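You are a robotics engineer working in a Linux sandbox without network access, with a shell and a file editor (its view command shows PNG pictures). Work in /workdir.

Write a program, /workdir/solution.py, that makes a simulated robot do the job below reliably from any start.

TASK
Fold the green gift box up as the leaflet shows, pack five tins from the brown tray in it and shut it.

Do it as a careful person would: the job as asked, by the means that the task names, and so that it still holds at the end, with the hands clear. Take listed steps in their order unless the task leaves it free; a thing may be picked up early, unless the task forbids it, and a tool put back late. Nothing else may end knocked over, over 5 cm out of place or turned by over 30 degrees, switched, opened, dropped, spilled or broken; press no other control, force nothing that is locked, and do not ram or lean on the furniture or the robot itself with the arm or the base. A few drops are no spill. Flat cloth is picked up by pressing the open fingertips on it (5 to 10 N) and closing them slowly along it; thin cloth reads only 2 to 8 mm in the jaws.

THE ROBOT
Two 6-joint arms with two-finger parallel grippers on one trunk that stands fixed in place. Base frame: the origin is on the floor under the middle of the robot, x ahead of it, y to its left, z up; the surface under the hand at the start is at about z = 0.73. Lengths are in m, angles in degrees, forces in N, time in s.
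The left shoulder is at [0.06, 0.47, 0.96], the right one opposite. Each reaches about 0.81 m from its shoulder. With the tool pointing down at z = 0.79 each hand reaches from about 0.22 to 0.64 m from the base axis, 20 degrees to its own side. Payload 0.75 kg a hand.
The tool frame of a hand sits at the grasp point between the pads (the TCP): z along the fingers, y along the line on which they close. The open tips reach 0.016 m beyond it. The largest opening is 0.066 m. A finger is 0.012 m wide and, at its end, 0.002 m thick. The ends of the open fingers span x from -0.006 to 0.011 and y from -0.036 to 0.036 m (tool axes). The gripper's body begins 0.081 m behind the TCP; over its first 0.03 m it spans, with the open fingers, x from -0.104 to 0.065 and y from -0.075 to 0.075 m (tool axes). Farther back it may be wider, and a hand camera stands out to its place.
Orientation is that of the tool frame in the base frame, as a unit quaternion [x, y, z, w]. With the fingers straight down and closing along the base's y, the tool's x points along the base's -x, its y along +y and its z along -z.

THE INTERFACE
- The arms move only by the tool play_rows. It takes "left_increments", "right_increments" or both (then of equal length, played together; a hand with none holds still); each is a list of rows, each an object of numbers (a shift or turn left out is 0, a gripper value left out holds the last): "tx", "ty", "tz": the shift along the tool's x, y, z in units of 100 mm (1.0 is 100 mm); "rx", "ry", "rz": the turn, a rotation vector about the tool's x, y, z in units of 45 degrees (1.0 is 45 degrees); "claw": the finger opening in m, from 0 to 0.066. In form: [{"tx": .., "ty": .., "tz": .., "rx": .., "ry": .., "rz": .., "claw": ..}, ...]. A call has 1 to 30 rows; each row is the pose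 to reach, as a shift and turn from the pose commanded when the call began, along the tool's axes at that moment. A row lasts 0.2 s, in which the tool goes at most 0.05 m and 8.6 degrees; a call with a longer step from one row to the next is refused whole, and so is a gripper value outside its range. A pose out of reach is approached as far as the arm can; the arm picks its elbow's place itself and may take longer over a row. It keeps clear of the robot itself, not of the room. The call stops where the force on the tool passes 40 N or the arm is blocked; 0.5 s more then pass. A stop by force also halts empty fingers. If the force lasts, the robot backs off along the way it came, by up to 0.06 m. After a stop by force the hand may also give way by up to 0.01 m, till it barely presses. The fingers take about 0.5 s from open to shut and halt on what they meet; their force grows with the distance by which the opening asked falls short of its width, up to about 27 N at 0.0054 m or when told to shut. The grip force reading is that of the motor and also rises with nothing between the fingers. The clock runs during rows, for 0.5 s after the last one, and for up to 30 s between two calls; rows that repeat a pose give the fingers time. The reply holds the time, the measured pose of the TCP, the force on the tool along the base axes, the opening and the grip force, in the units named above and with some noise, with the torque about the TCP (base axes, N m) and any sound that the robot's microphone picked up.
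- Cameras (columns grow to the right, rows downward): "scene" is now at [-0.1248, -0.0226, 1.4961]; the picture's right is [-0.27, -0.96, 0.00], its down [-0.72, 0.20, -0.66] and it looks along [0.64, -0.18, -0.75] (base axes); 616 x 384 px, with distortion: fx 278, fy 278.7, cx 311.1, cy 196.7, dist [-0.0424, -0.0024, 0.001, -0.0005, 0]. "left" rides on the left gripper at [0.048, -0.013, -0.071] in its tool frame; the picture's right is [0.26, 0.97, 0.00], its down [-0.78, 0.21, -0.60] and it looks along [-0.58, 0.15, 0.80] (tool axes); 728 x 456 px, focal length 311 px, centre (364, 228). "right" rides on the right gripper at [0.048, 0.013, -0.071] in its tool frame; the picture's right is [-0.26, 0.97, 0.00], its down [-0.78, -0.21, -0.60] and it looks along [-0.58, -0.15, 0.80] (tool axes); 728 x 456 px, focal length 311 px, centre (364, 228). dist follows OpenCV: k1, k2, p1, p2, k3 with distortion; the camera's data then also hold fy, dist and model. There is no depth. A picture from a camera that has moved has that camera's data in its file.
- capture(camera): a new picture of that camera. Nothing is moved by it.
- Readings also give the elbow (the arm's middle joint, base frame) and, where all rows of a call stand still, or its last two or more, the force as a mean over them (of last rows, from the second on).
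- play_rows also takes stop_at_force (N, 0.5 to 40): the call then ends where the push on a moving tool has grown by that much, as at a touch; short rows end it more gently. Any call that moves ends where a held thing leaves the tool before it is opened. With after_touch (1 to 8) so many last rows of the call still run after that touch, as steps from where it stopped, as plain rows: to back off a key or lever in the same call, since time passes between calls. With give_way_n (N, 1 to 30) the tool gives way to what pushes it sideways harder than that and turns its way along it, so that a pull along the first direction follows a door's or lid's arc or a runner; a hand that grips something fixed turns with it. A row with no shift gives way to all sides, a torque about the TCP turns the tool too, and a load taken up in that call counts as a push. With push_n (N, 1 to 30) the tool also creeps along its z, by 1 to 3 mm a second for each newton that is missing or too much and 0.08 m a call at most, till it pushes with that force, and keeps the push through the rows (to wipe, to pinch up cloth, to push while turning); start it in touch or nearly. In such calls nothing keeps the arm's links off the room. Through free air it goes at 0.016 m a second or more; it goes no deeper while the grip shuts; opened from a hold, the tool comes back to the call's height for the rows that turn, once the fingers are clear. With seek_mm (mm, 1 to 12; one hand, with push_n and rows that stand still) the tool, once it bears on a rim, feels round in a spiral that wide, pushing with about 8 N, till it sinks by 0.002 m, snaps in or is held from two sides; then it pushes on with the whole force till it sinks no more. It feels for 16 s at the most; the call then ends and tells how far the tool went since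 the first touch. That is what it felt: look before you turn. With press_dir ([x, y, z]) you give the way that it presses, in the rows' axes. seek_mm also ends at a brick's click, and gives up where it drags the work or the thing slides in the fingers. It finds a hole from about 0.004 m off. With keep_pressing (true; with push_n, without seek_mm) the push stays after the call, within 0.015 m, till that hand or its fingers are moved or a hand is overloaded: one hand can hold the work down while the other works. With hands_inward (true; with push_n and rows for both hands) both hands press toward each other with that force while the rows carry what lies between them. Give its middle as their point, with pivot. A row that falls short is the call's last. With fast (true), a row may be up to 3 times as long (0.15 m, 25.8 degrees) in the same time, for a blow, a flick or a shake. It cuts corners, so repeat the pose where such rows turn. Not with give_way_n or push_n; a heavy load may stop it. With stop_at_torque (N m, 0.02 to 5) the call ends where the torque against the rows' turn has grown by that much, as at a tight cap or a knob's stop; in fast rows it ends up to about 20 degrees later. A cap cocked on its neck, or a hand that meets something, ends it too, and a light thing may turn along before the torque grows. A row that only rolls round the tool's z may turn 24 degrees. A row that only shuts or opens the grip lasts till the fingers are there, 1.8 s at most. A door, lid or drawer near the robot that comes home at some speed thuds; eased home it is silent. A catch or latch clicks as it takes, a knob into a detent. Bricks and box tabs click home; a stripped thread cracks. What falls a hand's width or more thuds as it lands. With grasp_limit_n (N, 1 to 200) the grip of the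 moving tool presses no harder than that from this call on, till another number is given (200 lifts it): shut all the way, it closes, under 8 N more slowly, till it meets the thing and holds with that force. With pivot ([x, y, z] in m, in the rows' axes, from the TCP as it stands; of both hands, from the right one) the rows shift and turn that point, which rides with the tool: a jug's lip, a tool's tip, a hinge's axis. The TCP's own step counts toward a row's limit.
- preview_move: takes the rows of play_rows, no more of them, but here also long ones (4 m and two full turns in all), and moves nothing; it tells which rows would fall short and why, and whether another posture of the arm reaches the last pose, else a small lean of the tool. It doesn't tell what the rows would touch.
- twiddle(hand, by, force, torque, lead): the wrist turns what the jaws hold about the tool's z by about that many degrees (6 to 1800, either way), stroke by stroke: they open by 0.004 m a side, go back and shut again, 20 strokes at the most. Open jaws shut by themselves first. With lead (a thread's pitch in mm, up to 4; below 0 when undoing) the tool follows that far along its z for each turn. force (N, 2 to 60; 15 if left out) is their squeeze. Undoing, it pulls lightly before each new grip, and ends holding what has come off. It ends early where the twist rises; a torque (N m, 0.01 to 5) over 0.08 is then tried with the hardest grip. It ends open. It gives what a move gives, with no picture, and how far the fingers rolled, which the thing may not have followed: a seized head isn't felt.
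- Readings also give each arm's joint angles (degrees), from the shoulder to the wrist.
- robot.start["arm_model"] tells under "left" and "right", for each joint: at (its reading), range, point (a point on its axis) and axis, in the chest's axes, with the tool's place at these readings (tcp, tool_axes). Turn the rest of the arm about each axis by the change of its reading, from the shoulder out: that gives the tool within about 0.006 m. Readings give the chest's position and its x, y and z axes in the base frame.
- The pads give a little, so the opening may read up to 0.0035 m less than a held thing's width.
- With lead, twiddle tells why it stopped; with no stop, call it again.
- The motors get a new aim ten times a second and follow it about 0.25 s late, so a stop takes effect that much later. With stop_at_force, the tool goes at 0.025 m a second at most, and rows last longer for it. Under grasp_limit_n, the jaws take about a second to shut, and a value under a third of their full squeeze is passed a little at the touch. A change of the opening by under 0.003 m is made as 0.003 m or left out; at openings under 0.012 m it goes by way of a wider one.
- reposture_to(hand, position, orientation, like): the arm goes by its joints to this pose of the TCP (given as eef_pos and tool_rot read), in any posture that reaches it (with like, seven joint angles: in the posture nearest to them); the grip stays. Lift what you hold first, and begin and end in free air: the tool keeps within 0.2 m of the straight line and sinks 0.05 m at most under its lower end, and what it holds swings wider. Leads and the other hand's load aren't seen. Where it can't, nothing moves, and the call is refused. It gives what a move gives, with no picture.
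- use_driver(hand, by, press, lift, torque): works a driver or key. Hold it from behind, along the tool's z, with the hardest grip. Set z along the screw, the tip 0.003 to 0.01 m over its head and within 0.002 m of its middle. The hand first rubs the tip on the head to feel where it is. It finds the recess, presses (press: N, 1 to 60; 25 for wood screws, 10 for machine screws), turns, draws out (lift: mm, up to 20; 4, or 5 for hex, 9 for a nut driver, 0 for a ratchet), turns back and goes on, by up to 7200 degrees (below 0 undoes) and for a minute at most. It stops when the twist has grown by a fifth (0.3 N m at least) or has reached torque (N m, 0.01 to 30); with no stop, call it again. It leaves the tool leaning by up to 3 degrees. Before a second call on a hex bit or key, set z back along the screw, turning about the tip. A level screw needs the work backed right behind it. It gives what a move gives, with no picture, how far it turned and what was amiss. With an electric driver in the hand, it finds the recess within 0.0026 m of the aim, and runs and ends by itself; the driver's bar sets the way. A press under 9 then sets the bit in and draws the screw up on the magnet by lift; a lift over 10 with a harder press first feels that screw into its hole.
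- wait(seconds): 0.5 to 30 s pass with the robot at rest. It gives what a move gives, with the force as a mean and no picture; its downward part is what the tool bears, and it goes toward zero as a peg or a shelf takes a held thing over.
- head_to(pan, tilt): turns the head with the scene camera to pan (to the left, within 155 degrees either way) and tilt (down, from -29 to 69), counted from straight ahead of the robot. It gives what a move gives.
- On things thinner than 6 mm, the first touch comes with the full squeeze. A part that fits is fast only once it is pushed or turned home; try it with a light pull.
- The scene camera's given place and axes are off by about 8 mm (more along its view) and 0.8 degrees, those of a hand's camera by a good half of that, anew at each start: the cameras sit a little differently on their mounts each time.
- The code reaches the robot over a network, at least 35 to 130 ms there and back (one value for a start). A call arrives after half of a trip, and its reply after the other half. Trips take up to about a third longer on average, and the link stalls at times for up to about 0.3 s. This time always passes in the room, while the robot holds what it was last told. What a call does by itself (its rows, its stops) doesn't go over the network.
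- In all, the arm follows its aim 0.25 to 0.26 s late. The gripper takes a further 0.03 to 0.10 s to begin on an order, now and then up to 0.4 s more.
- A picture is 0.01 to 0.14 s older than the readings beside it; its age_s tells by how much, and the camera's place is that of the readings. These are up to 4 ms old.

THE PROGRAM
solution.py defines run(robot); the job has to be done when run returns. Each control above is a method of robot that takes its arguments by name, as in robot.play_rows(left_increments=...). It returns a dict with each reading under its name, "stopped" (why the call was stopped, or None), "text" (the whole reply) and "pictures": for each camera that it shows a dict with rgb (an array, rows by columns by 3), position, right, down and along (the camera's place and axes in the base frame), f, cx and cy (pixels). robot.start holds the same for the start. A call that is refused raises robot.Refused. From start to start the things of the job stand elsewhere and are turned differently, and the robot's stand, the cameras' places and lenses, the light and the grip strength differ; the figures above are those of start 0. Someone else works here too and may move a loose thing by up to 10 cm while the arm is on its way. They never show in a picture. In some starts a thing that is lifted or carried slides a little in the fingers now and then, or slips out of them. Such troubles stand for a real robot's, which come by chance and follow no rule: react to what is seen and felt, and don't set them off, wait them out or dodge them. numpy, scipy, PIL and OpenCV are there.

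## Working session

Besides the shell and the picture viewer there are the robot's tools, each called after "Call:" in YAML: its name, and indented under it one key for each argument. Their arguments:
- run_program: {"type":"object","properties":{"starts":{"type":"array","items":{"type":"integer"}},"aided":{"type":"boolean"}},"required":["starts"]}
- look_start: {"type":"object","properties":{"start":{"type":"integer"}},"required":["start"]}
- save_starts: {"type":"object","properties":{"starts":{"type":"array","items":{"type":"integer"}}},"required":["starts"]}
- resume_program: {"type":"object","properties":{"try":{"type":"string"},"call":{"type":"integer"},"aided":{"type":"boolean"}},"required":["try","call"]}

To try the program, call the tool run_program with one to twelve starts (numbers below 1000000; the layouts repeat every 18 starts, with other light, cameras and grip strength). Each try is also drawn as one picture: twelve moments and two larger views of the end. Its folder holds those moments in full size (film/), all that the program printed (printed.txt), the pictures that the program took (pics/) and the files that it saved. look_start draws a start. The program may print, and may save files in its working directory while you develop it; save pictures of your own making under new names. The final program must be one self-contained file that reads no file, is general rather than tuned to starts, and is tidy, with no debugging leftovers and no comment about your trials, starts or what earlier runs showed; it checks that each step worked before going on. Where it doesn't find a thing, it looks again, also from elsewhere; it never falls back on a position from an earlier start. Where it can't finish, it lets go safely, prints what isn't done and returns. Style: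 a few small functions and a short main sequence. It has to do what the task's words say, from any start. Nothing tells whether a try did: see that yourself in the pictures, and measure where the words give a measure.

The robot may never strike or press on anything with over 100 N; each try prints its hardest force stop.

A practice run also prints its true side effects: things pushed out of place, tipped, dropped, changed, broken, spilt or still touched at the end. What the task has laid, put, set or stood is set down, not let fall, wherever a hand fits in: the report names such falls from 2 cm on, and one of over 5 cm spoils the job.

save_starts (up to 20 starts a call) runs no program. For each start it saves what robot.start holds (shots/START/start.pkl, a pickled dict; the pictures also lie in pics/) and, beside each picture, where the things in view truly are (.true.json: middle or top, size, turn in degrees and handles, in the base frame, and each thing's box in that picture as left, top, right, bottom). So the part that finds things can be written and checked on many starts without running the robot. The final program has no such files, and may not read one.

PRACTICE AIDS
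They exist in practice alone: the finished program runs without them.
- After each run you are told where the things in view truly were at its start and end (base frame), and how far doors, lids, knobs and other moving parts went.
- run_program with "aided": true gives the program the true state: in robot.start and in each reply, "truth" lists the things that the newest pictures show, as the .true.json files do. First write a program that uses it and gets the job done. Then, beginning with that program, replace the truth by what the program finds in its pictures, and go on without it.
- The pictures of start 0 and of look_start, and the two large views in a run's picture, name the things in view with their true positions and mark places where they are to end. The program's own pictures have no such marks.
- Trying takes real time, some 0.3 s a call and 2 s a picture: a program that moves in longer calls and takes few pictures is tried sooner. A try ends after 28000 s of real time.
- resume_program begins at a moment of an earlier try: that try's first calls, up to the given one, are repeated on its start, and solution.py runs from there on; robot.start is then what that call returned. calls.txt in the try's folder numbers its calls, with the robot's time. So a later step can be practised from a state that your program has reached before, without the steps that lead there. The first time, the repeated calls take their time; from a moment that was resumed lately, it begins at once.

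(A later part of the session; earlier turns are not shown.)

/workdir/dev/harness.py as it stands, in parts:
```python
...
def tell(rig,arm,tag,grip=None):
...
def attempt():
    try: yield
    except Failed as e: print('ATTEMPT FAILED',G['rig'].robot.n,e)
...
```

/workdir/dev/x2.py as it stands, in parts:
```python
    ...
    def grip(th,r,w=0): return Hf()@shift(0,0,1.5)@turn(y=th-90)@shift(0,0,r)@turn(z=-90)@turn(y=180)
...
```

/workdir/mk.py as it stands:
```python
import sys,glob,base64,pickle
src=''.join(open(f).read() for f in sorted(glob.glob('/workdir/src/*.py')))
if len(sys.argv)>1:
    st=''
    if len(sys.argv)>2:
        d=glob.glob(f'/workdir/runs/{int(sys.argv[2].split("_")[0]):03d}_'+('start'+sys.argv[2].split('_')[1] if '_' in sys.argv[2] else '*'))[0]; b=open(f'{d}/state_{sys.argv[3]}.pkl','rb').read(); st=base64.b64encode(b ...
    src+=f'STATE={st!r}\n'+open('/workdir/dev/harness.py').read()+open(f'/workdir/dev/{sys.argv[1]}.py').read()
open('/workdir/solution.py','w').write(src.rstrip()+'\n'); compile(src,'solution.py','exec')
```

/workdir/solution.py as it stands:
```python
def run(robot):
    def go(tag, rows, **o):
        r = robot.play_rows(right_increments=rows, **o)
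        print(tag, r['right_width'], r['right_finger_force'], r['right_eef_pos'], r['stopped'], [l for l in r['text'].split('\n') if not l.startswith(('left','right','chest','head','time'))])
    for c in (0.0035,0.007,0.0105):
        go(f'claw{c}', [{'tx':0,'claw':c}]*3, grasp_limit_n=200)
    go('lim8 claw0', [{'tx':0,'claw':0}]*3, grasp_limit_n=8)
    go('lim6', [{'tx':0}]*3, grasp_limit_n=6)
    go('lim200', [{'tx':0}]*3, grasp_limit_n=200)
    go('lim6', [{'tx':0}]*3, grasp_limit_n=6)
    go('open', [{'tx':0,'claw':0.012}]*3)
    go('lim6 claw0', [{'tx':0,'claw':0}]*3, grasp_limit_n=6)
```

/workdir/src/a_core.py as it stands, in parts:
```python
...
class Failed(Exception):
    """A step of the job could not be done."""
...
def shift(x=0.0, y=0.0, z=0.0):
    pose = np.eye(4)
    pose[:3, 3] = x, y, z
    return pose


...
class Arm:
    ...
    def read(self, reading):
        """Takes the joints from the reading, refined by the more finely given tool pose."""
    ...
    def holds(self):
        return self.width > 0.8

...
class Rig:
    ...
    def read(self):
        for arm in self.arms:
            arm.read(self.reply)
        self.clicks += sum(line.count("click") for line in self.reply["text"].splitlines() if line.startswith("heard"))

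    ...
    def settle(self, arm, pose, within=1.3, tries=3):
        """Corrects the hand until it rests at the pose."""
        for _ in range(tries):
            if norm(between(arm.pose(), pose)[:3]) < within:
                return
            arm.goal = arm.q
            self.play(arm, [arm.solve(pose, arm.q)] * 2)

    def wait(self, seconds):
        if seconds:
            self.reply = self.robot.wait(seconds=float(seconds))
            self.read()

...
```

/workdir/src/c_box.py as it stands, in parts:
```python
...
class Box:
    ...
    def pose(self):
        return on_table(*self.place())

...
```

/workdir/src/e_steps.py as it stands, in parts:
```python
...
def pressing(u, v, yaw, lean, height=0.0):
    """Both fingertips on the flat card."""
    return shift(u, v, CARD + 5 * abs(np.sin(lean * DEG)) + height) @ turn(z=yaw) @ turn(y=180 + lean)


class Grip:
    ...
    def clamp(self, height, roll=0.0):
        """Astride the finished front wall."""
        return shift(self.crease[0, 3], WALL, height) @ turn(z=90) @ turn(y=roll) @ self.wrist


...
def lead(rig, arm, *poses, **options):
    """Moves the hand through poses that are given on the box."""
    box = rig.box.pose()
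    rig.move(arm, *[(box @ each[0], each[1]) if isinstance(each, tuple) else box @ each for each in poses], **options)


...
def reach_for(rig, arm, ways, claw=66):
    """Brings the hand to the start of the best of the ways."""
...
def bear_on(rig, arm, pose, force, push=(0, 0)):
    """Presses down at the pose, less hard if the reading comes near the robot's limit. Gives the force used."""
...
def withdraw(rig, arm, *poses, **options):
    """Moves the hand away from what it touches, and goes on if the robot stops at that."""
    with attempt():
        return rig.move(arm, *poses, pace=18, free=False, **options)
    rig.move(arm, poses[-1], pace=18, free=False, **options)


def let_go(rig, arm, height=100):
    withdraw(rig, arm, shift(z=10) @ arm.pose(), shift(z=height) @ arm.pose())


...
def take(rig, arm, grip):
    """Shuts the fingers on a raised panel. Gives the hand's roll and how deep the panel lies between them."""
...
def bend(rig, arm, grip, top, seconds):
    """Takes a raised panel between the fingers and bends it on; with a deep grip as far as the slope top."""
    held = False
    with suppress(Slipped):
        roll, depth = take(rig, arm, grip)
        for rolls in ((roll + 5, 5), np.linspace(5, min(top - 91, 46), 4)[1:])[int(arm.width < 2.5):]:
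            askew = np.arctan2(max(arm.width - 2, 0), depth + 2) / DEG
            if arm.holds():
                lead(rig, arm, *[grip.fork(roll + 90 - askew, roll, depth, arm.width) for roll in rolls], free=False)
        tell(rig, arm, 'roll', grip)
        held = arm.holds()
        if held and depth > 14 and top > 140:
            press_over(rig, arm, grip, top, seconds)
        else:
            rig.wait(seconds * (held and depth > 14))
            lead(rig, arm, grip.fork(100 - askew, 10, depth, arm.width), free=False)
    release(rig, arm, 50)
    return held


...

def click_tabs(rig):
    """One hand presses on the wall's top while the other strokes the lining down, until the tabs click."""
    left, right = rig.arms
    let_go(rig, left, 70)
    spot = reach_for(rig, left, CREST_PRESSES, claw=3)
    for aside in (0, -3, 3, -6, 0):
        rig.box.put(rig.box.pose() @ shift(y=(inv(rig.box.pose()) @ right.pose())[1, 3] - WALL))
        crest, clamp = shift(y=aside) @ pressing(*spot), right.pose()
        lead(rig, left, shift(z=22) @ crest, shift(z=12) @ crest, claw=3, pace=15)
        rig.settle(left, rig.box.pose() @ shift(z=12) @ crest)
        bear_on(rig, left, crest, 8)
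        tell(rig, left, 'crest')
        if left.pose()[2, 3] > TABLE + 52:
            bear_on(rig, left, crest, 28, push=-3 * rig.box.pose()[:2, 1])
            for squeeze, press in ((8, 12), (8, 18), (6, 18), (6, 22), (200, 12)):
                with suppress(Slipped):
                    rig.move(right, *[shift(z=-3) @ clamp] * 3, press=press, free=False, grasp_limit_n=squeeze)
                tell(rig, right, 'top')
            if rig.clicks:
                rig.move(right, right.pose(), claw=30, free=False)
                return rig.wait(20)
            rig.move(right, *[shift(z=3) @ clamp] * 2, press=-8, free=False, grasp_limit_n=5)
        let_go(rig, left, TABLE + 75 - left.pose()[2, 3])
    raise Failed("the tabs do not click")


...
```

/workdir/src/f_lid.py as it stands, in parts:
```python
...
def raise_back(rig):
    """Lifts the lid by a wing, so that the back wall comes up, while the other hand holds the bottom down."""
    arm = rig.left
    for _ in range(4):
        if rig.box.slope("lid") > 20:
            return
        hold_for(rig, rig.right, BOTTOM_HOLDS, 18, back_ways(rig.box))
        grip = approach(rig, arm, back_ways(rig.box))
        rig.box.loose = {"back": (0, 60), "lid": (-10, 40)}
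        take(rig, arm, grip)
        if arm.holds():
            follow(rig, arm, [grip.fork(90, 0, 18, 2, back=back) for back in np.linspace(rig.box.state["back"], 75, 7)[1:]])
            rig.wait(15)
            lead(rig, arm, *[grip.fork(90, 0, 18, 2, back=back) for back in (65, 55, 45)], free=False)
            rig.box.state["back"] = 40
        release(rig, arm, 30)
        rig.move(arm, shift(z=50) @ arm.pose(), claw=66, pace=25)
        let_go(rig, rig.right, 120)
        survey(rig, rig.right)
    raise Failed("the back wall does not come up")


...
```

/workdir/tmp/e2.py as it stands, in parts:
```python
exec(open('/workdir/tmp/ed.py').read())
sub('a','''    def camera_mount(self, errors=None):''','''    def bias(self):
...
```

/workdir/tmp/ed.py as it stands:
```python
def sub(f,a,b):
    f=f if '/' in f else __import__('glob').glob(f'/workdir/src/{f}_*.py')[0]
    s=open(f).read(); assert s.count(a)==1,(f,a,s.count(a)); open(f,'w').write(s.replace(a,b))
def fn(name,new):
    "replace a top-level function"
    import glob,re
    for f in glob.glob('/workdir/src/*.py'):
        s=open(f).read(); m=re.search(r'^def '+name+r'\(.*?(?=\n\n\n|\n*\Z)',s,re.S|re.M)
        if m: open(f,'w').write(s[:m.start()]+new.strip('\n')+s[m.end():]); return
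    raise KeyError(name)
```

```bash
cd /workdir && python3 - <<'E'
exec(open('tmp/ed.py').read())
fn('click_tabs','''
def stroke_lining(rig, grip):
    """Strokes down the doubled wall with a light grip, squeezes it and goes back up with the fingers eased."""
    for claw, squeeze, height, press in ((0, 8, 18, 12), (0, 8, 18, 18), (0, 6, 18, 18), (0, 6, 18, 22), (0, 200, 18, 12),
                                         (13, 200, 18, 6), (13, 200, 25, 0), (0, 8, 24, 0)):
        with suppress(Slipped):
            lead(rig, rig.right, *[grip.clamp(height)] * 3, claw=claw, press=press, free=False, grasp_limit_n=squeeze)
        tell(rig, rig.right, 'top')


def click_tabs(rig, grip):
    """One hand presses on the wall's top while the other strokes the lining down: until the tabs click, and once more."""
    left, right = rig.arms
    let_go(rig, left, 70)
    spot = reach_for(rig, left, CREST_PRESSES, claw=3)
    for aside in (0, -3, 3, -6, 0):
        rig.box.put(rig.box.pose() @ shift(y=(inv(rig.box.pose()) @ right.pose())[1, 3] - WALL))
        crest = shift(y=aside) @ pressing(*spot)
        lead(rig, left, shift(z=22) @ crest, shift(z=12) @ crest, claw=3, pace=15)
        rig.settle(left, rig.box.pose() @ shift(z=12) @ crest)
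        bear_on(rig, left, crest, 8)
        tell(rig, left, 'crest')
        if left.pose()[2, 3] > TABLE + 52:
            bear_on(rig, left, crest, 28, push=-3 * rig.box.pose()[:2, 1])
            for count in range(3):
                clicked = rig.clicks
                if clicked or count < 2:
                    stroke_lining(rig, grip)
                if clicked:
                    withdraw(rig, right, right.pose(), claw=30, grasp_limit_n=200)
                    return rig.wait(20)
        let_go(rig, left, TABLE + 75 - left.pose()[2, 3])
    raise Failed("the tabs do not click")
''')
sub('e','        click_tabs(rig)\n','        click_tabs(rig, grip)\n')
sub('e','''    held = False
    with suppress(Slipped):
''','''    held = False
    with attempt():
''')
E
for s in 0 1 2 4 6 7 8 10 11 13 14; do echo "$s: $(sed -n '/MARK back/,/MARK tins/p' runs/068_start$s/printed.txt | grep -E ' tin  | put |ATTEMPT|SLIDE' | sed -E 's/^\. +[0-9]+ //; s/ +\[[^]]*\] w/ /; s/ g .*//; s/ +/ /g' | tr '\n' '|' | cut -c1-240)"; done;  sed -n '/MARK back/,/MARK tins/p' runs/068_start7/printed.txt | grep -B6 -A6 ATTEMPT | cut -c1-150
```

```text
0: tin 40.6|put 40.6|tin 40.6|put 40.6|tin 40.3|put 40.3|tin 40.3|put 40.3|tin 40.3|put 40.3|
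1: tin 40.7|put 40.7|tin 40.7|ATTEMPT FAILED 553 the right arm fell short|tin 40.3|put 40.3|tin 40.3|put 40.3|tin 40.7|put 40.3|tin 40.3|put 40.3|
2: tin 40.5|put 40.5|tin 40.5|put 40.5|tin 40.5|put 40.5|tin 40.3|put 40.3|tin 40.5|put 40.5|
4: tin 40.3|put 40.3|tin 40.3|put 40.3|tin 40.3|put 40.3|tin 40.5|put 40.5|tin 40.3|put 40.3|
6: tin 40.6|put 40.6|tin 40.6|put 40.6|tin 40.4|put 40.3|tin 40.4|put 40.4|tin 40.4|put 40.3|
7: tin 40.5|put 40.5|tin 40.3|put 40.3|tin 40.3|put 40.3|tin 40.3|put 40.3|tin 0.0|ATTEMPT FAILED 818 the tin is not between the fingers|tin 40.5|put 40.5|
8: tin 40.6|put 40.6|tin 40.6|put 40.6|tin 40.6|put 40.6|tin 40.6|put 40.6|tin 40.6|put 40.6|
10: tin 40.6|put 40.6|tin 40.3|put 40.3|tin 40.6|put 40.6|tin 40.3|put 40.3|tin 40.6|put 40.3|
11: tin 40.5|put 40.5|tin 40.5|put 40.5|tin 40.5|put 40.5|tin 40.5|put 40.5|tin 40.3|put 40.3|
13: tin 40.2|put 40.2|tin 40.5|put 40.5|tin 40.5|put 40.5|tin 40.2|put 40.2|tin 40.2|put 40.2|
14: tin 40.5|put 40.5|tin 40.5|put 40.5|tin 40.3|put 40.3|tin 40.3|put 40.3|tin 40.5|put 40.5|
 811 see [317. 104.  14.] lid=7/-1
. tins [[127.0, -228.0], [-32.0, 45.0], [31.0, 46.0], [33.0, -41.0], [2.0, 1.0]]
. choose right 141 (60, 90, -27) room 9.0 [ 27.  40. -59.]
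.   tin [ 126.6 -227.8    6. ] [[-0.4 -0.6  0. ]]
.   tin [ 126.4 -228.1    6. ] [[-10.5  -2.1   0. ]]
.  818 tin    [129, -226, 16, 1, -1, -3] w 0.0 g 13.8 F [-10  -6   2] 
ATTEMPT FAILED 818 the tin is not between the fingers
 822 see [317. 104.  14.] lid=7/-1
. tins [[107.0, -170.0], [-32.0, 45.0], [31.0, 46.0], [32.0, -41.0], [2.0, 2.0]]
. choose right 139 (30, 90, -27) room 9.0 [-4. 30.  7.]
.   tin [ 106.7 -169.6    6. ] [[-2.3 -1.   0. ]]
.   tin [ 105.6 -170.     6. ] [[-1.8 -1.1  0. ]]
.  830 tin    [101, -153, 17, 3, -2, -1] w 40.5 g 27.5 F [-10 -10   2] 
```

```bash
cd /workdir && python3 - <<'E'
exec(open('tmp/ed.py').read())
sub('f','''        rig.box.loose = {"back": (0, 60), "lid": (-10, 40)}
        take(rig, arm, grip)
        if arm.holds():
''','''        rig.box.loose = {grip.name: (50, 116)}
        take(rig, arm, grip)
        if arm.holds():
            rig.box.loose = {"back": (0, 60), "lid": (-3, 40)}
''')
E
python3 mk.py all
```

```text
(no output)
```

Call:
run_program:
  starts: [102,104,105,106,107,110,111,113,114,115,116,117]
  aided: true

```text
start 102: the program ran to its end; ended at 1306 s after 719 calls; force stops 1, the hardest at 42 N; side effects: none; picture: runs/071_start102/film.png
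truly, at the start (base frame, m): green gift box middle [0.374, 0.223, 0.731], turned -5.0 degrees; tin middle [0.414, -0.203, 0.749], turned 0.0 degrees; green gift box inside top [0.374, 0.224, 0.733], turned -5.0 degrees; tin middle [0.304, -0.11, 0.749], turned 100.0 degrees; tin middle [0.372, -0.086, 0.749], turned 75.0 degrees; tin middle [0.359, -0.157, 0.749], turned 50.0 degrees; tin middle [0.426, -0.133, 0.749], turned 25.0 degrees; brown tray middle [0.379, -0.133, 0.737], turned 50.0 degrees; green gift box wall top middle [0.361, 0.078, 0.731], turned to -0.0 degrees (shut 90.0, open 0.0); green gift box front wall middle [0.363, 0.106, 0.731], turned to -0.0 degrees (shut 90.0, open 0.0); green gift box inner wall middle [0.358, 0.05, 0.731], turned to 0.0 degrees (shut 90.0, open 0.0); green gift box left front ear middle [0.252, 0.116, 0.731], turned to -0.0 degrees (shut 90.0, open 0.0); green gift box right front ear middle [0.474, 0.096, 0.731], turned to -0.0 degrees (shut 90.0, open 0.0); green gift box left side middle [0.262, 0.233, 0.731], turned to 0.0 degrees (shut 90.0, open 0.0); green gift box right side middle [0.485, 0.213, 0.731], turned to 0.0 degrees (shut 90.0, open 0.0); gift box leaflet middle [0.667, 0.123, 0.863], turned -82.0 degrees
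truly, at the end (base frame, m): yellow t-shirt middle [0.583, 0.785, 0.741], its own corners (two of the hem, then the upper outer ends) [[0.693, 0.813, 0.743], [0.692, 0.737, 0.738], [0.613, 0.719, 0.739], [0.612, 0.848, 0.741]], the middle of its top edge [0.695, 0.79, 0.739], 28% lying open
truly, parts that move: green gift box wall top turns from 90 (shut) to 0 (open) degrees: -0 at the start, -1.6 to 94.9 on the way, 91.6 at the end; green gift box front wall turns from 90 (shut) to 0 (open) degrees: -0 at the start, -0.8 to 90.7 on the way, 89.4 at the end; green gift box inner wall turns from 90 (shut) to 0 (open) degrees: 0 at the start, 0 to 139.2 on the way, 87.6 at the end; green gift box left front ear turns from 90 (shut) to 0 (open) degrees: -0 at the start, -0.1 to 139.1 on the way, 89.6 at the end; green gift box right front ear turns from 90 (shut) to 0 (open) degrees: -0 at the start, -1.1 to 139.5 on the way, 89.6 at the end; green gift box left side turns from 90 (shut) to 0 (open) degrees: 0 at the start, 0 to 133.8 on the way, 89.5 at the end; green gift box right side turns from 90 (shut) to 0 (open) degrees: 0 at the start, 0 to 133.4 on the way, 89.5 at the end; green gift box lid flap turns from 90 (shut) to 0 (open) degrees: 0 at the start, 0 to 136.6 on the way, 86.3 at the end
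                                                                                                                                                                                                                                                                                                                                                                                                                                                                                                                                                                                                                                                                                                                                                                                                                                                                                                                                                                                                                                                                                                                                                                                                                                                                                                                                                                                                                                                                                                                                                                                                                                                                                                                                                                                                                                                                                                                                                                                                                                                                                                                                                                                                                                                                                                                                                                                                                                                                                                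                                                                                                  .

start 104: the program ran to its end; ended at 1360 s after 719 calls; force stops 1, the hardest at 40 N; side effects: none; picture: runs/071_start104/film.png
truly, at the start (base frame, m): green gift box middle [0.34, 0.113, 0.731], turned 22.0 degrees; tin middle [0.41, -0.277, 0.749], turned -34.0 degrees; green gift box inside top [0.339, 0.114, 0.733], turned 22.0 degrees; tin middle [0.421, -0.206, 0.749], turned 16.0 degrees; tin middle [0.354, -0.231, 0.749], turned -9.0 degrees; tin middle [0.343, -0.302, 0.749], turned -59.0 degrees; tin middle [0.366, -0.16, 0.749], turned 41.0 degrees; green gift box left front ear middle [0.281, -0.038, 0.731], turned to -0.0 degrees (shut 90.0, open 0.0); green gift box left side middle [0.236, 0.071, 0.731], turned to 0.0 degrees (shut 90.0, open 0.0); green gift box front wall middle [0.384, 0.004, 0.731], turned to -0.0 degrees (shut 90.0, open 0.0); green gift box wall top middle [0.395, -0.022, 0.731], turned to -0.0 degrees (shut 90.0, open 0.0); green gift box inner wall middle [0.405, -0.048, 0.731], turned to 0.0 degrees (shut 90.0, open 0.0); green gift box left back ear middle [0.193, 0.178, 0.731], turned to 0.0 degrees (shut 90.0, open 0.0); green gift box right front ear middle [0.487, 0.046, 0.731], turned to -0.0 degrees (shut 90.0, open 0.0); green gift box back wall middle [0.296, 0.221, 0.731], turned to -0.0 degrees (shut 90.0, open 0.0); green gift box right side middle [0.443, 0.155, 0.731], turned to 0.0 degrees (shut 90.0, open 0.0)
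truly, at the end (base frame, m): yellow t-shirt middle [0.533, 0.635, 0.741], its own corners (two of the hem, then the upper outer ends) [[0.643, 0.663, 0.743], [0.642, 0.587, 0.738], [0.563, 0.569, 0.739], [0.563, 0.698, 0.741]], the middle of its top edge [0.645, 0.64, 0.739], 28% lying open; brown tray middle [0.385, -0.236, 0.737], turned -9.0 degrees
truly, parts that move: green gift box left front ear turns from 90 (shut) to 0 (open) degrees: -0 at the start, -1.1 to 139.7 on the way, 89.6 at the end; green gift box left side turns from 90 (shut) to 0 (open) degrees: 0 at the start, 0 to 135.1 on the way, 89.5 at the end; green gift box front wall turns from 90 (shut) to 0 (open) degrees: -0 at the start, -2 to 92.3 on the way, 89.4 at the end; green gift box wall top turns from 90 (shut) to 0 (open) degrees: -0 at the start, -1.3 to 93.6 on the way, 91.1 at the end; green gift box inner wall turns from 90 (shut) to 0 (open) degrees: 0 at the start, 0 to 122.4 on the way, 88.1 at the end; green gift box left back ear turns from 90 (shut) to 0 (open) degrees: 0 at the start, -1.1 to 140.1 on the way, 89.5 at the end; green gift box right front ear turns from 90 (shut) to 0 (open) degrees: -0 at the start, -0.6 to 139.3 on the way, 89.6 at the end; green gift box back wall turns from 90 (shut) to 0 (open) degrees: -0 at the start, -1.1 to 90.5 on the way, 88.9 at the end
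                                                                                                                                                                                                                                                                                                                                                                                                                                                                                                                                                                                                                                                                                                                                                                                                                                                                                                                                                                                                                                                                                                                                                                                                                                                                                                                                                                                                                                                                                                                                                                                                                                                                                                                                                                                                                                                                                                                                                                                                                                                                                                                                                                                                                                                                                                                                                                                                                                                                                                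                                                                                                  .

start 105: the program ran to its end; ended at 935 s after 567 calls; force stops 3, the hardest at 40 N; side effects: none; picture: runs/071_start105/film.png
truly, at the start (base frame, m): green gift box middle [0.392, 0.157, 0.731], turned -4.0 degrees; tin middle [0.371, -0.242, 0.749], turned 58.0 degrees; green gift box inside top [0.392, 0.159, 0.733], turned -4.0 degrees; tin middle [0.374, -0.171, 0.749], turned 83.0 degrees; tin middle [0.435, -0.209, 0.749], turned 33.0 degrees; tin middle [0.311, -0.203, 0.749], turned 108.0 degrees; tin middle [0.432, -0.281, 0.749], turned 8.0 degrees; brown tray middle [0.388, -0.216, 0.737], turned 58.0 degrees; green gift box front wall middle [0.383, 0.041, 0.731], turned to -0.0 degrees (shut 90.0, open 0.0); green gift box wall top middle [0.381, 0.012, 0.731], turned to -0.0 degrees (shut 90.0, open 0.0); green gift box inner wall middle [0.379, -0.015, 0.731], turned to 0.0 degrees (shut 90.0, open 0.0); green gift box left front ear middle [0.272, 0.048, 0.731], turned to -0.0 degrees (shut 90.0, open 0.0); green gift box left side middle [0.28, 0.165, 0.731], turned to 0.0 degrees (shut 90.0, open 0.0); green gift box right front ear middle [0.495, 0.032, 0.731], turned to -0.0 degrees (shut 90.0, open 0.0); green gift box right side middle [0.503, 0.149, 0.731], turned to 0.0 degrees (shut 90.0, open 0.0); green gift box back wall middle [0.4, 0.274, 0.731], turned to -0.0 degrees (shut 90.0, open 0.0)
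truly, at the end (base frame, m): green gift box middle [0.378, 0.095, 0.732], turned 26.0 degrees; tin middle [0.371, -0.242, 0.749], turned 58.0 degrees; green gift box inside top [0.378, 0.097, 0.733], turned 26.0 degrees; tin middle [0.374, -0.171, 0.749], turned 83.0 degrees; tin middle [0.435, -0.209, 0.749], turned 33.0 degrees; tin middle [0.311, -0.203, 0.749], turned 108.0 degrees; tin middle [0.432, -0.281, 0.749], turned 8.0 degrees; green gift box lid flap middle [0.231, 0.396, 0.732], turned to 0.0 degrees (shut 90.0, open 0.0); green gift box right lid wing middle [0.368, 0.348, 0.732], turned to 0.6 degrees (shut 90.0, open 0.0); green gift box lid middle [0.278, 0.3, 0.732], turned to -0.0 degrees (shut 90.0, open 0.0); yellow t-shirt middle [0.583, 0.685, 0.741], its own corners (two of the hem, then the upper outer ends) [[0.693, 0.713, 0.743], [0.692, 0.637, 0.738], [0.613, 0.619, 0.739], [0.612, 0.748, 0.741]], the middle of its top edge [0.695, 0.69, 0.739], 28% lying open
truly, parts that move: green gift box front wall turns from 90 (shut) to 0 (open) degrees: -0 at the start, -0.5 to 90.7 on the way, 52.1 at the end; green gift box wall top turns from 90 (shut) to 0 (open) degrees: -0 at the start, -1.3 to 61 on the way, 30 at the end; green gift box inner wall turns from 90 (shut) to 0 (open) degrees: 0 at the start, 0 to 121.1 on the way, 69.7 at the end; green gift box left front ear turns from 90 (shut) to 0 (open) degrees: -0 at the start, -1.8 to 139.2 on the way, 82.6 at the end; green gift box left side turns from 90 (shut) to 0 (open) degrees: 0 at the start, 0 to 135.8 on the way, 81.2 at the end; green gift box right front ear turns from 90 (shut) to 0 (open) degrees: -0 at the start, -0.1 to 135.9 on the way, 104.3 at the end; green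 gift box right side turns from 90 (shut) to 0 (open) degrees: 0 at the start, 0 to 132.3 on the way, 79 at the end; green gift box back wall turns from 90 (shut) to 0 (open) degrees: -0 at the start, -0.7 to 0.4 on the way, 0 at the end
                                                                                                                                                                                                                                                                                                                                                                                                                                                                                                                                                                                                                                                                                                                                                                                                                                                                                                                                                                                                                                                                                                                                                                                                                                                                                                                                                                                                                                                                                                                                                                                                                                                                                                                                                                                                                                                                                                                                                                                                                                                                                                                                                                                                                                                  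                                                                                                                                                                                                                                                                                                                                                .

start 106: the program ran to its end; ended at 486 s after 309 calls; force stops 1, the hardest at 49 N; side effects: none; picture: runs/071_start106/film.png
truly, at the start (base frame, m): green gift box middle [0.363, 0.128, 0.731], turned 2.0 degrees; tin middle [0.317, -0.245, 0.749], turned -84.0 degrees; green gift box inside top [0.363, 0.129, 0.733], turned 2.0 degrees; tin middle [0.397, -0.126, 0.749], turned 16.0 degrees; tin middle [0.357, -0.185, 0.749], turned -34.0 degrees; tin middle [0.388, -0.25, 0.749], turned -59.0 degrees; tin middle [0.428, -0.19, 0.749], turned -9.0 degrees; brown tray middle [0.383, -0.203, 0.737], turned -34.0 degrees; green gift box front wall middle [0.368, 0.011, 0.731], turned to -0.0 degrees (shut 90.0, open 0.0); green gift box wall top middle [0.369, -0.017, 0.731], turned to -0.0 degrees (shut 90.0, open 0.0); green gift box inner wall middle [0.37, -0.045, 0.731], turned to 0.0 degrees (shut 90.0, open 0.0); green gift box left front ear middle [0.256, 0.006, 0.731], turned to -0.0 degrees (shut 90.0, open 0.0); green gift box right front ear middle [0.479, 0.015, 0.731], turned to -0.0 degrees (shut 90.0, open 0.0); green gift box left side middle [0.251, 0.123, 0.731], turned to 0.0 degrees (shut 90.0, open 0.0); green gift box right side middle [0.474, 0.132, 0.731], turned to 0.0 degrees (shut 90.0, open 0.0); gift box leaflet middle [0.619, 0.173, 0.863], turned -94.0 degrees
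truly, at the end (base frame, m): green gift box middle [0.394, 0.219, 0.732], turned -4.0 degrees; tin middle [0.317, -0.245, 0.749], turned -84.0 degrees; green gift box inside top [0.394, 0.22, 0.734], turned -4.0 degrees; tin middle [0.397, -0.126, 0.749], turned 16.0 degrees; tin middle [0.357, -0.185, 0.749], turned -34.0 degrees; tin middle [0.388, -0.25, 0.749], turned -59.0 degrees; tin middle [0.428, -0.19, 0.749], turned -9.0 degrees; green gift box lid flap middle [0.42, 0.553, 0.732], turned to 0.1 degrees (shut 90.0, open 0.0); green gift box left lid wing middle [0.311, 0.457, 0.732], turned to 0.4 degrees (shut 90.0, open 0.0); green gift box lid middle [0.412, 0.446, 0.732], turned to -0.1 degrees (shut 90.0, open 0.0); green gift box left back ear middle [0.297, 0.342, 0.749], turned to -7.9 degrees (shut 90.0, open 0.0); green gift box right lid wing middle [0.513, 0.442, 0.732], turned to 0.2 degrees (shut 90.0, open 0.0); green gift box back wall middle [0.403, 0.335, 0.733], turned to -0.8 degrees (shut 90.0, open 0.0); yellow t-shirt middle [0.533, 0.685, 0.741], its own corners (two of the hem, then the upper outer ends) [[0.643, 0.713, 0.743], [0.642, 0.637, 0.738], [0.563, 0.619, 0.739], [0.563, 0.748, 0.741]], the middle of its top edge [0.645, 0.69, 0.739], 28% lying open; green gift box right back ear middle [0.495, 0.327, 0.758], turned to -1.1 degrees (shut 90.0, open 0.0); green gift box left side middle [0.291, 0.227, 0.751], turned to 47.7 degrees (shut 90.0, open 0.0)
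truly, parts that move: green gift box front wall turns from 90 (shut) to 0 (open) degrees: -0 at the start, -0 to 0.8 on the way, 0.5 at the end; green gift box wall top turns from 90 (shut) to 0 (open) degrees: -0 at the start, -0 to 0.1 on the way, -0 at the end; green gift box inner wall turns from 90 (shut) to 0 (open) degrees: 0 at the start, 0 to 0.1 on the way, 0 at the end; green gift box left front ear turns from 90 (shut) to 0 (open) degrees: -0 at the start, -0 to 0.6 on the way, 0.6 at the end; green gift box right front ear turns from 90 (shut) to 0 (open) degrees: -0 at the start, -1.1 to 0.3 on the way, 0.3 at the end; green gift box left side turns from 90 (shut) to 0 (open) degrees: 0 at the start, 0 to 84.8 on the way, 47.7 at the end; green gift box right side turns from 90 (shut) to 0 (open) degrees: 0 at the start, 0 to 135.1 on the way, 78.5 at the end; green gift box lid flap turns from 90 (shut) to 0 (open) degrees: 0 at the start, 0 to 0.1 on the way, 0.1 at the end
                                                                                                                                                                                                                                                                                                                                                                                                                                                                                                                                                                                                                                                                                                                                                                                                                                                                                                                                                                                                                                                                                                                                                                                                                                                                                                                                                                                                                                                 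                                                                                                                                                                                                                                                                                                                                                                                                                                                                                                                                                                                                                                                                                                                                                                                                                                                                                                                                                                                                                                                                                                                                                 .

start 107: the program ran to its end; ended at 1298 s after 709 calls; force stops 0; side effects: none; picture: runs/071_start107/film.png
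truly, at the start (base frame, m): green gift box middle [0.473, 0.271, 0.731], turned 22.0 degrees; tin middle [0.384, -0.14, 0.749], turned -96.0 degrees; green gift box inside top [0.473, 0.273, 0.733], turned 22.0 degrees; tin middle [0.414, -0.205, 0.749], turned -71.0 degrees; tin middle [0.456, -0.147, 0.749], turned -46.0 degrees; tin middle [0.343, -0.198, 0.749], turned -121.0 degrees; tin middle [0.313, -0.133, 0.749], turned -146.0 degrees; brown tray middle [0.381, -0.17, 0.737], turned -96.0 degrees; green gift box left front ear middle [0.414, 0.12, 0.731], turned to -0.0 degrees (shut 90.0, open 0.0); green gift box left side middle [0.37, 0.229, 0.731], turned to 0.0 degrees (shut 90.0, open 0.0); green gift box front wall middle [0.517, 0.163, 0.731], turned to -0.0 degrees (shut 90.0, open 0.0); green gift box wall top middle [0.527, 0.136, 0.731], turned to -0.0 degrees (shut 90.0, open 0.0); green gift box inner wall middle [0.538, 0.11, 0.731], turned to 0.0 degrees (shut 90.0, open 0.0); green gift box left back ear middle [0.327, 0.337, 0.731], turned to 0.0 degrees (shut 90.0, open 0.0); green gift box back wall middle [0.43, 0.379, 0.731], turned to -0.0 degrees (shut 90.0, open 0.0); green gift box right front ear middle [0.621, 0.203, 0.731], turned to -0.0 degrees (shut 90.0, open 0.0)
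truly, at the end (base frame, m): 
truly, parts that move: green gift box left front ear turns from 90 (shut) to 0 (open) degrees: -0 at the start, -2.3 to 139.7 on the way, 89.6 at the end; green gift box left side turns from 90 (shut) to 0 (open) degrees: 0 at the start, 0 to 136.2 on the way, 89.6 at the end; green gift box front wall turns from 90 (shut) to 0 (open) degrees: -0 at the start, -1.4 to 91.4 on the way, 89.4 at the end; green gift box wall top turns from 90 (shut) to 0 (open) degrees: -0 at the start, -1.6 to 93 on the way, 91.3 at the end; green gift box inner wall turns from 90 (shut) to 0 (open) degrees: 0 at the start, 0 to 123.1 on the way, 87.9 at the end; green gift box left back ear turns from 90 (shut) to 0 (open) degrees: 0 at the start, -2.4 to 140 on the way, 89.4 at the end; green gift box back wall turns from 90 (shut) to 0 (open) degrees: -0 at the start, -0.7 to 87.6 on the way, 87.6 at the end; green gift box right front ear turns from 90 (shut) to 0 (open) degrees: -0 at the start, -1 to 139.4 on the way, 89.6 at the end
                                                                                                                                                                                                                                                                                                                                                                                                                                                                                                                                                                                                                                                                                                                                                                                                                                                                                                                                                                                                                                                                                                                                                                                                                                                                                                                                                                               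                                                                                                                                                                                                                                                                                                                                                                                                                                                                                                                                                                                                                                                                                                                                                                                                                                                                                                                                                                                                                                                                                                                                                                                                                   .

start 110: the program ran to its end; ended at 1369 s after 749 calls; force stops 0; side effects: none; picture: runs/071_start110/film.png
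truly, at the start (base frame, m): green gift box middle [0.305, 0.266, 0.731], turned 18.0 degrees; tin middle [0.3, -0.11, 0.749], turned 88.0 degrees; green gift box inside top [0.304, 0.267, 0.733], turned 18.0 degrees; tin middle [0.367, -0.215, 0.749], turned 13.0 degrees; tin middle [0.364, -0.143, 0.749], turned 38.0 degrees; tin middle [0.239, -0.148, 0.749], turned 113.0 degrees; tin middle [0.303, -0.182, 0.749], turned 63.0 degrees; green gift box inner wall middle [0.358, 0.101, 0.731], turned to 0.0 degrees (shut 90.0, open 0.0); green gift box wall top middle [0.35, 0.128, 0.731], turned to -0.0 degrees (shut 90.0, open 0.0); green gift box front wall middle [0.341, 0.155, 0.731], turned to -0.0 degrees (shut 90.0, open 0.0); green gift box left front ear middle [0.235, 0.119, 0.731], turned to -0.0 degrees (shut 90.0, open 0.0); brown tray middle [0.317, -0.154, 0.737], turned 63.0 degrees; green gift box right front ear middle [0.447, 0.188, 0.731], turned to -0.0 degrees (shut 90.0, open 0.0); green gift box left side middle [0.199, 0.231, 0.731], turned to 0.0 degrees (shut 90.0, open 0.0); green gift box right side middle [0.411, 0.3, 0.731], turned to 0.0 degrees (shut 90.0, open 0.0); green gift box back wall middle [0.269, 0.377, 0.731], turned to -0.0 degrees (shut 90.0, open 0.0)
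truly, at the end (base frame, m): green gift box middle [0.323, 0.065, 0.731], turned -9.0 degrees; yellow t-shirt middle [0.533, 0.785, 0.741], its own corners (two of the hem, then the upper outer ends) [[0.643, 0.813, 0.743], [0.642, 0.737, 0.738], [0.563, 0.719, 0.739], [0.563, 0.848, 0.741]], the middle of its top edge [0.645, 0.79, 0.739], 28% lying open
truly, parts that move: green gift box inner wall turns from 90 (shut) to 0 (open) degrees: 0 at the start, 0 to 139.3 on the way, 90 at the end; green gift box wall top turns from 90 (shut) to 0 (open) degrees: -0 at the start, -1.2 to 90.8 on the way, 89.1 at the end; green gift box front wall turns from 90 (shut) to 0 (open) degrees: -0 at the start, -1 to 90.7 on the way, 89.4 at the end; green gift box left front ear turns from 90 (shut) to 0 (open) degrees: -0 at the start, -0.5 to 139.2 on the way, 89.6 at the end; green gift box right front ear turns from 90 (shut) to 0 (open) degrees: -0 at the start, -0.9 to 139.6 on the way, 89.6 at the end; green gift box left side turns from 90 (shut) to 0 (open) degrees: 0 at the start, 0 to 134.4 on the way, 89.6 at the end; green gift box right side turns from 90 (shut) to 0 (open) degrees: 0 at the start, 0 to 134.9 on the way, 89.6 at the end; green gift box back wall turns from 90 (shut) to 0 (open) degrees: -0 at the start, -0.5 to 90.5 on the way, 87.9 at the end
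                                                                                                                                                                                                                                                                                                                                                                                                                                                                                                                                                                                                                                                                                                                                                                                                                                                                                                                                                                                                                                                                                                                                                                                                                                                                                                                                                                                                                                                                                                                                                                                                                                                                                                                                                                                                                                                                                                                                                                                                                                                                                                                                                                                                                                                                                                                                                                                                                                                                                                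                                                                                                  .

start 111: the program ran to its end; ended at 1473 s after 812 calls; force stops 2, the hardest at 41 N; side effects: none; picture: runs/071_start111/film.png
truly, at the start (base frame, m): green gift box middle [0.41, 0.059, 0.731], turned -3.0 degrees; tin middle [0.452, -0.301, 0.749], turned 127.0 degrees; green gift box inside top [0.41, 0.061, 0.733], turned -3.0 degrees; tin middle [0.509, -0.257, 0.749], turned 77.0 degrees; tin middle [0.395, -0.344, 0.749], turned 177.0 degrees; tin middle [0.443, -0.23, 0.749], turned 102.0 degrees; tin middle [0.386, -0.273, 0.749], turned 152.0 degrees; green gift box left side middle [0.299, 0.066, 0.731], turned to 0.0 degrees (shut 90.0, open 0.0); green gift box left front ear middle [0.292, -0.052, 0.731], turned to -0.0 degrees (shut 90.0, open 0.0); brown tray middle [0.433, -0.276, 0.737], turned 127.0 degrees; green gift box front wall middle [0.403, -0.058, 0.731], turned to -0.0 degrees (shut 90.0, open 0.0); green gift box wall top middle [0.401, -0.086, 0.731], turned to -0.0 degrees (shut 90.0, open 0.0); green gift box left back ear middle [0.306, 0.182, 0.731], turned to 0.0 degrees (shut 90.0, open 0.0); green gift box inner wall middle [0.4, -0.114, 0.731], turned to 0.0 degrees (shut 90.0, open 0.0); green gift box back wall middle [0.417, 0.175, 0.731], turned to -0.0 degrees (shut 90.0, open 0.0); green gift box right side middle [0.522, 0.052, 0.731], turned to 0.0 degrees (shut 90.0, open 0.0)
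truly, at the end (base frame, m): green gift box middle [0.32, 0.04, 0.731], turned -14.0 degrees; yellow t-shirt middle [0.583, 0.635, 0.741], its own corners (two of the hem, then the upper outer ends) [[0.693, 0.663, 0.743], [0.692, 0.587, 0.738], [0.613, 0.569, 0.739], [0.613, 0.698, 0.741]], the middle of its top edge [0.695, 0.64, 0.739], 28% lying open; brown tray middle [0.433, -0.276, 0.737], turned 127.0 degrees
truly, parts that move: green gift box left side turns from 90 (shut) to 0 (open) degrees: 0 at the start, 0 to 136.5 on the way, 89.6 at the end; green gift box left front ear turns from 90 (shut) to 0 (open) degrees: -0 at the start, -2.8 to 138.7 on the way, 89.6 at the end; green gift box front wall turns from 90 (shut) to 0 (open) degrees: -0 at the start, -0.6 to 91.4 on the way, 89.4 at the end; green gift box wall top turns from 90 (shut) to 0 (open) degrees: -0 at the start, -1.3 to 93.4 on the way, 91.2 at the end; green gift box left back ear turns from 90 (shut) to 0 (open) degrees: 0 at the start, -2.9 to 139.5 on the way, 89.5 at the end; green gift box inner wall turns from 90 (shut) to 0 (open) degrees: 0 at the start, 0 to 123.6 on the way, 87.9 at the end; green gift box back wall turns from 90 (shut) to 0 (open) degrees: -0 at the start, -1 to 90.5 on the way, 87.8 at the end; green gift box right side turns from 90 (shut) to 0 (open) degrees: 0 at the start, 0 to 133.8 on the way, 89.6 at the end
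                                                                                                                                                                                                                                                                                                                                                                                                                                                                                                                                                                                                                                                                                                                                                                                                                                                                                                                                                                                                                                                                                                                                                                                                                                                                                                                                                                                                                                                                                                                                                                                                                                                                                                                                                                                                                                                                                                                                                                                                                                                                                                                                                                                                                                                                                                                                                                                                                                                                                                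                                                                                                  .

start 113: the program ran to its end; ended at 611 s after 347 calls; force stops 0; side effects: none; picture: runs/071_start113/film.png
truly, at the start (base frame, m): green gift box middle [0.356, 0.345, 0.731], turned 27.0 degrees; tin middle [0.418, 0.015, 0.749], turned 20.0 degrees; green gift box inside top [0.355, 0.346, 0.733], turned 27.0 degrees; tin middle [0.382, -0.047, 0.749], turned -30.0 degrees; tin middle [0.418, -0.109, 0.749], turned -55.0 degrees; tin middle [0.346, -0.11, 0.749], turned -80.0 degrees; tin middle [0.454, -0.047, 0.749], turned -5.0 degrees; brown tray middle [0.409, -0.063, 0.737], turned -30.0 degrees; green gift box left front ear middle [0.309, 0.19, 0.731], turned to -0.0 degrees (shut 90.0, open 0.0); green gift box wall top middle [0.421, 0.215, 0.731], turned to -0.0 degrees (shut 90.0, open 0.0); green gift box front wall middle [0.408, 0.24, 0.731], turned to -0.0 degrees (shut 90.0, open 0.0); green gift box inner wall middle [0.433, 0.19, 0.731], turned to 0.0 degrees (shut 90.0, open 0.0); green gift box left side middle [0.256, 0.295, 0.731], turned to 0.0 degrees (shut 90.0, open 0.0); green gift box right front ear middle [0.508, 0.289, 0.731], turned to -0.0 degrees (shut 90.0, open 0.0); green gift box left back ear middle [0.204, 0.399, 0.731], turned to 0.0 degrees (shut 90.0, open 0.0); green gift box right side middle [0.456, 0.395, 0.731], turned to 0.0 degrees (shut 90.0, open 0.0)
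truly, at the end (base frame, m): green gift box middle [0.331, 0.174, 0.732], turned -23.0 degrees; tin middle [0.418, 0.015, 0.749], turned 20.0 degrees; green gift box inside top [0.332, 0.175, 0.733], turned -23.0 degrees; tin middle [0.382, -0.047, 0.749], turned -30.0 degrees; tin middle [0.418, -0.109, 0.749], turned -55.0 degrees; tin middle [0.346, -0.11, 0.749], turned -80.0 degrees; tin middle [0.454, -0.047, 0.749], turned -5.0 degrees; green gift box left lid wing middle [0.329, 0.427, 0.732], turned to 0.2 degrees (shut 90.0, open 0.0); green gift box lid flap middle [0.463, 0.482, 0.732], turned to 0.0 degrees (shut 90.0, open 0.0); green gift box lid middle [0.421, 0.384, 0.732], turned to -0.0 degrees (shut 90.0, open 0.0); green gift box left back ear middle [0.308, 0.283, 0.761], turned to 82.8 degrees (shut 90.0, open 0.0); green gift box right lid wing middle [0.515, 0.347, 0.732], turned to 0.2 degrees (shut 90.0, open 0.0); green gift box back wall middle [0.377, 0.281, 0.732], turned to 0.0 degrees (shut 90.0, open 0.0); green gift box right back ear middle [0.425, 0.233, 0.761], turned to 83.3 degrees (shut 90.0, open 0.0)
truly, parts that move: green gift box left front ear turns from 90 (shut) to 0 (open) degrees: -0 at the start, -0.3 to 139.4 on the way, 82.7 at the end; green gift box wall top turns from 90 (shut) to 0 (open) degrees: -0 at the start, -0.1 to 12.7 on the way, 1.1 at the end; green gift box front wall turns from 90 (shut) to 0 (open) degrees: -0 at the start, -0.9 to 1.1 on the way, 0.3 at the end; green gift box inner wall turns from 90 (shut) to 0 (open) degrees: 0 at the start, 0 to 74.6 on the way, 37.2 at the end; green gift box left side turns from 90 (shut) to 0 (open) degrees: 0 at the start, 0 to 133.6 on the way,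 78.8 at the end; green gift box right front ear turns from 90 (shut) to 0 (open) degrees: -0 at the start, -1.8 to 139.8 on the way, 79.6 at the end; green gift box left back ear turns from 90 (shut) to 0 (open) degrees: 0 at the start, 0 to 139.4 on the way, 82.8 at the end; green gift box right side turns from 90 (shut) to 0 (open) degrees: 0 at the start, 0 to 135.2 on the way, 80.3 at the end
                                                                                                                                                                                                                                                                                                                                                                                                                                                                                                                                                                                                                                                                                                                                                                                                                                                                                                                                                                                                                                                                                                                                                                                                                                                                                                                                                                                                                                                                                                                                                                                                                                                                                                                                                                                                                                                                                                                                                                                                                                                                               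                                                                                                                                                                                                                                                                                                                                                                                                                                                                                                                   .

start 114: the program ran to its end; ended at 1403 s after 725 calls; force stops 0; side effects: none; picture: runs/071_start114/film.png
truly, at the start (base frame, m): green gift box middle [0.412, 0.057, 0.731], turned 32.0 degrees; tin middle [0.395, -0.256, 0.749], turned 43.0 degrees; green gift box inside top [0.412, 0.059, 0.733], turned 32.0 degrees; tin middle [0.356, -0.196, 0.749], turned 68.0 degrees; tin middle [0.324, -0.26, 0.749], turned 93.0 degrees; tin middle [0.252, -0.264, 0.749], turned 143.0 degrees; tin middle [0.284, -0.2, 0.749], turned 118.0 degrees; brown tray middle [0.322, -0.229, 0.737], turned 93.0 degrees; green gift box left side middle [0.318, -0.002, 0.731], turned to 0.0 degrees (shut 90.0, open 0.0); green gift box left back ear middle [0.256, 0.097, 0.731], turned to 0.0 degrees (shut 90.0, open 0.0); green gift box left front ear middle [0.38, -0.102, 0.731], turned to -0.0 degrees (shut 90.0, open 0.0); green gift box back wall middle [0.35, 0.156, 0.731], turned to -0.0 degrees (shut 90.0, open 0.0); green gift box front wall middle [0.474, -0.042, 0.731], turned to -0.0 degrees (shut 90.0, open 0.0); green gift box inner wall middle [0.504, -0.09, 0.731], turned to 0.0 degrees (shut 90.0, open 0.0); green gift box wall top middle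 [0.489, -0.066, 0.731], turned to -0.0 degrees (shut 90.0, open 0.0); green gift box left lid wing middle [0.203, 0.2, 0.731], turned to 0.0 degrees (shut 90.0, open 0.0)
truly, at the end (base frame, m): yellow t-shirt middle [0.583, 0.635, 0.741], its own corners (two of the hem, then the upper outer ends) [[0.693, 0.663, 0.743], [0.692, 0.587, 0.738], [0.613, 0.569, 0.739], [0.613, 0.698, 0.741]], the middle of its top edge [0.695, 0.64, 0.739], 28% lying open; brown tray middle [0.322, -0.229, 0.737], turned 93.0 degrees
truly, parts that move: green gift box left side turns from 90 (shut) to 0 (open) degrees: 0 at the start, 0 to 135.5 on the way, 89.6 at the end; green gift box left back ear turns from 90 (shut) to 0 (open) degrees: 0 at the start, -1.5 to 139.6 on the way, 89.5 at the end; green gift box left front ear turns from 90 (shut) to 0 (open) degrees: -0 at the start, -1.5 to 139.8 on the way, 89.6 at the end; green gift box back wall turns from 90 (shut) to 0 (open) degrees: -0 at the start, -0.7 to 90.5 on the way, 88.3 at the end; green gift box front wall turns from 90 (shut) to 0 (open) degrees: -0 at the start, -1.6 to 91.1 on the way, 89.4 at the end; green gift box inner wall turns from 90 (shut) to 0 (open) degrees: 0 at the start, 0 to 121.6 on the way, 90.3 at the end; green gift box wall top turns from 90 (shut) to 0 (open) degrees: -0 at the start, -1.3 to 90.5 on the way, 88.9 at the end; green gift box left lid wing turns from 90 (shut) to 0 (open) degrees: 0 at the start, 0 to 167 on the way, 90.3 at the end
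                                                                                                                                                                                                                                                                                                                                                                                                                                                                                                                                                                                                                                                                                                                                                                                                                                                                                                                                                                                                                                                                                                                                                                                                                                                                                                                                                                                                                                                                                                                                                                                                                                                                                                                                                                                                                                                                                                                                                                                                                                                                                                                                                                                                                                                                                                                                                                                                                                                                                                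                                                                                                  .

start 115: the program ran to its end; ended at 1255 s after 702 calls; force stops 1, the hardest at 40 N; side effects: none; picture: runs/071_start115/film.png
truly, at the start (base frame, m): green gift box middle [0.421, 0.257, 0.731], turned -15.0 degrees; tin middle [0.37, -0.096, 0.749], turned 147.0 degrees; green gift box inside top [0.422, 0.258, 0.733], turned -15.0 degrees; tin middle [0.513, -0.078, 0.749], turned 47.0 degrees; tin middle [0.441, -0.087, 0.749], turned 97.0 degrees; tin middle [0.398, -0.03, 0.749], turned 122.0 degrees; tin middle [0.469, -0.021, 0.749], turned 72.0 degrees; green gift box back wall middle [0.451, 0.37, 0.731], turned to -0.0 degrees (shut 90.0, open 0.0); green gift box right side middle [0.529, 0.228, 0.731], turned to 0.0 degrees (shut 90.0, open 0.0); green gift box left side middle [0.314, 0.285, 0.731], turned to 0.0 degrees (shut 90.0, open 0.0); green gift box front wall middle [0.392, 0.144, 0.731], turned to -0.0 degrees (shut 90.0, open 0.0); green gift box right back ear middle [0.559, 0.341, 0.731], turned to 0.0 degrees (shut 90.0, open 0.0); brown tray middle [0.437, -0.056, 0.737], turned 97.0 degrees; green gift box left back ear middle [0.344, 0.398, 0.731], turned to 0.0 degrees (shut 90.0, open 0.0); green gift box wall top middle [0.384, 0.117, 0.731], turned to -0.0 degrees (shut 90.0, open 0.0); green gift box right front ear middle [0.499, 0.115, 0.731], turned to -0.0 degrees (shut 90.0, open 0.0)
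truly, at the end (base frame, m): green gift box back wall middle [0.365, 0.214, 0.757], turned to 87.6 degrees (shut 90.0, open 0.0)
truly, parts that move: green gift box back wall turns from 90 (shut) to 0 (open) degrees: -0 at the start, -0.9 to 90.5 on the way, 87.6 at the end; green gift box right side turns from 90 (shut) to 0 (open) degrees: 0 at the start, 0 to 133.7 on the way, 89.6 at the end; green gift box left side turns from 90 (shut) to 0 (open) degrees: 0 at the start, 0 to 133.5 on the way, 89.6 at the end; green gift box front wall turns from 90 (shut) to 0 (open) degrees: -0 at the start, -1.9 to 90.9 on the way, 89.4 at the end; green gift box right back ear turns from 90 (shut) to 0 (open) degrees: 0 at the start, -0.6 to 140.9 on the way, 84 at the end; green gift box left back ear turns from 90 (shut) to 0 (open) degrees: 0 at the start, -0.1 to 139.3 on the way, 83 at the end; green gift box wall top turns from 90 (shut) to 0 (open) degrees: -0 at the start, -2.1 to 85.2 on the way, 85.2 at the end; green gift box right front ear turns from 90 (shut) to 0 (open) degrees: -0 at the start, -1.4 to 140 on the way, 89.6 at the end
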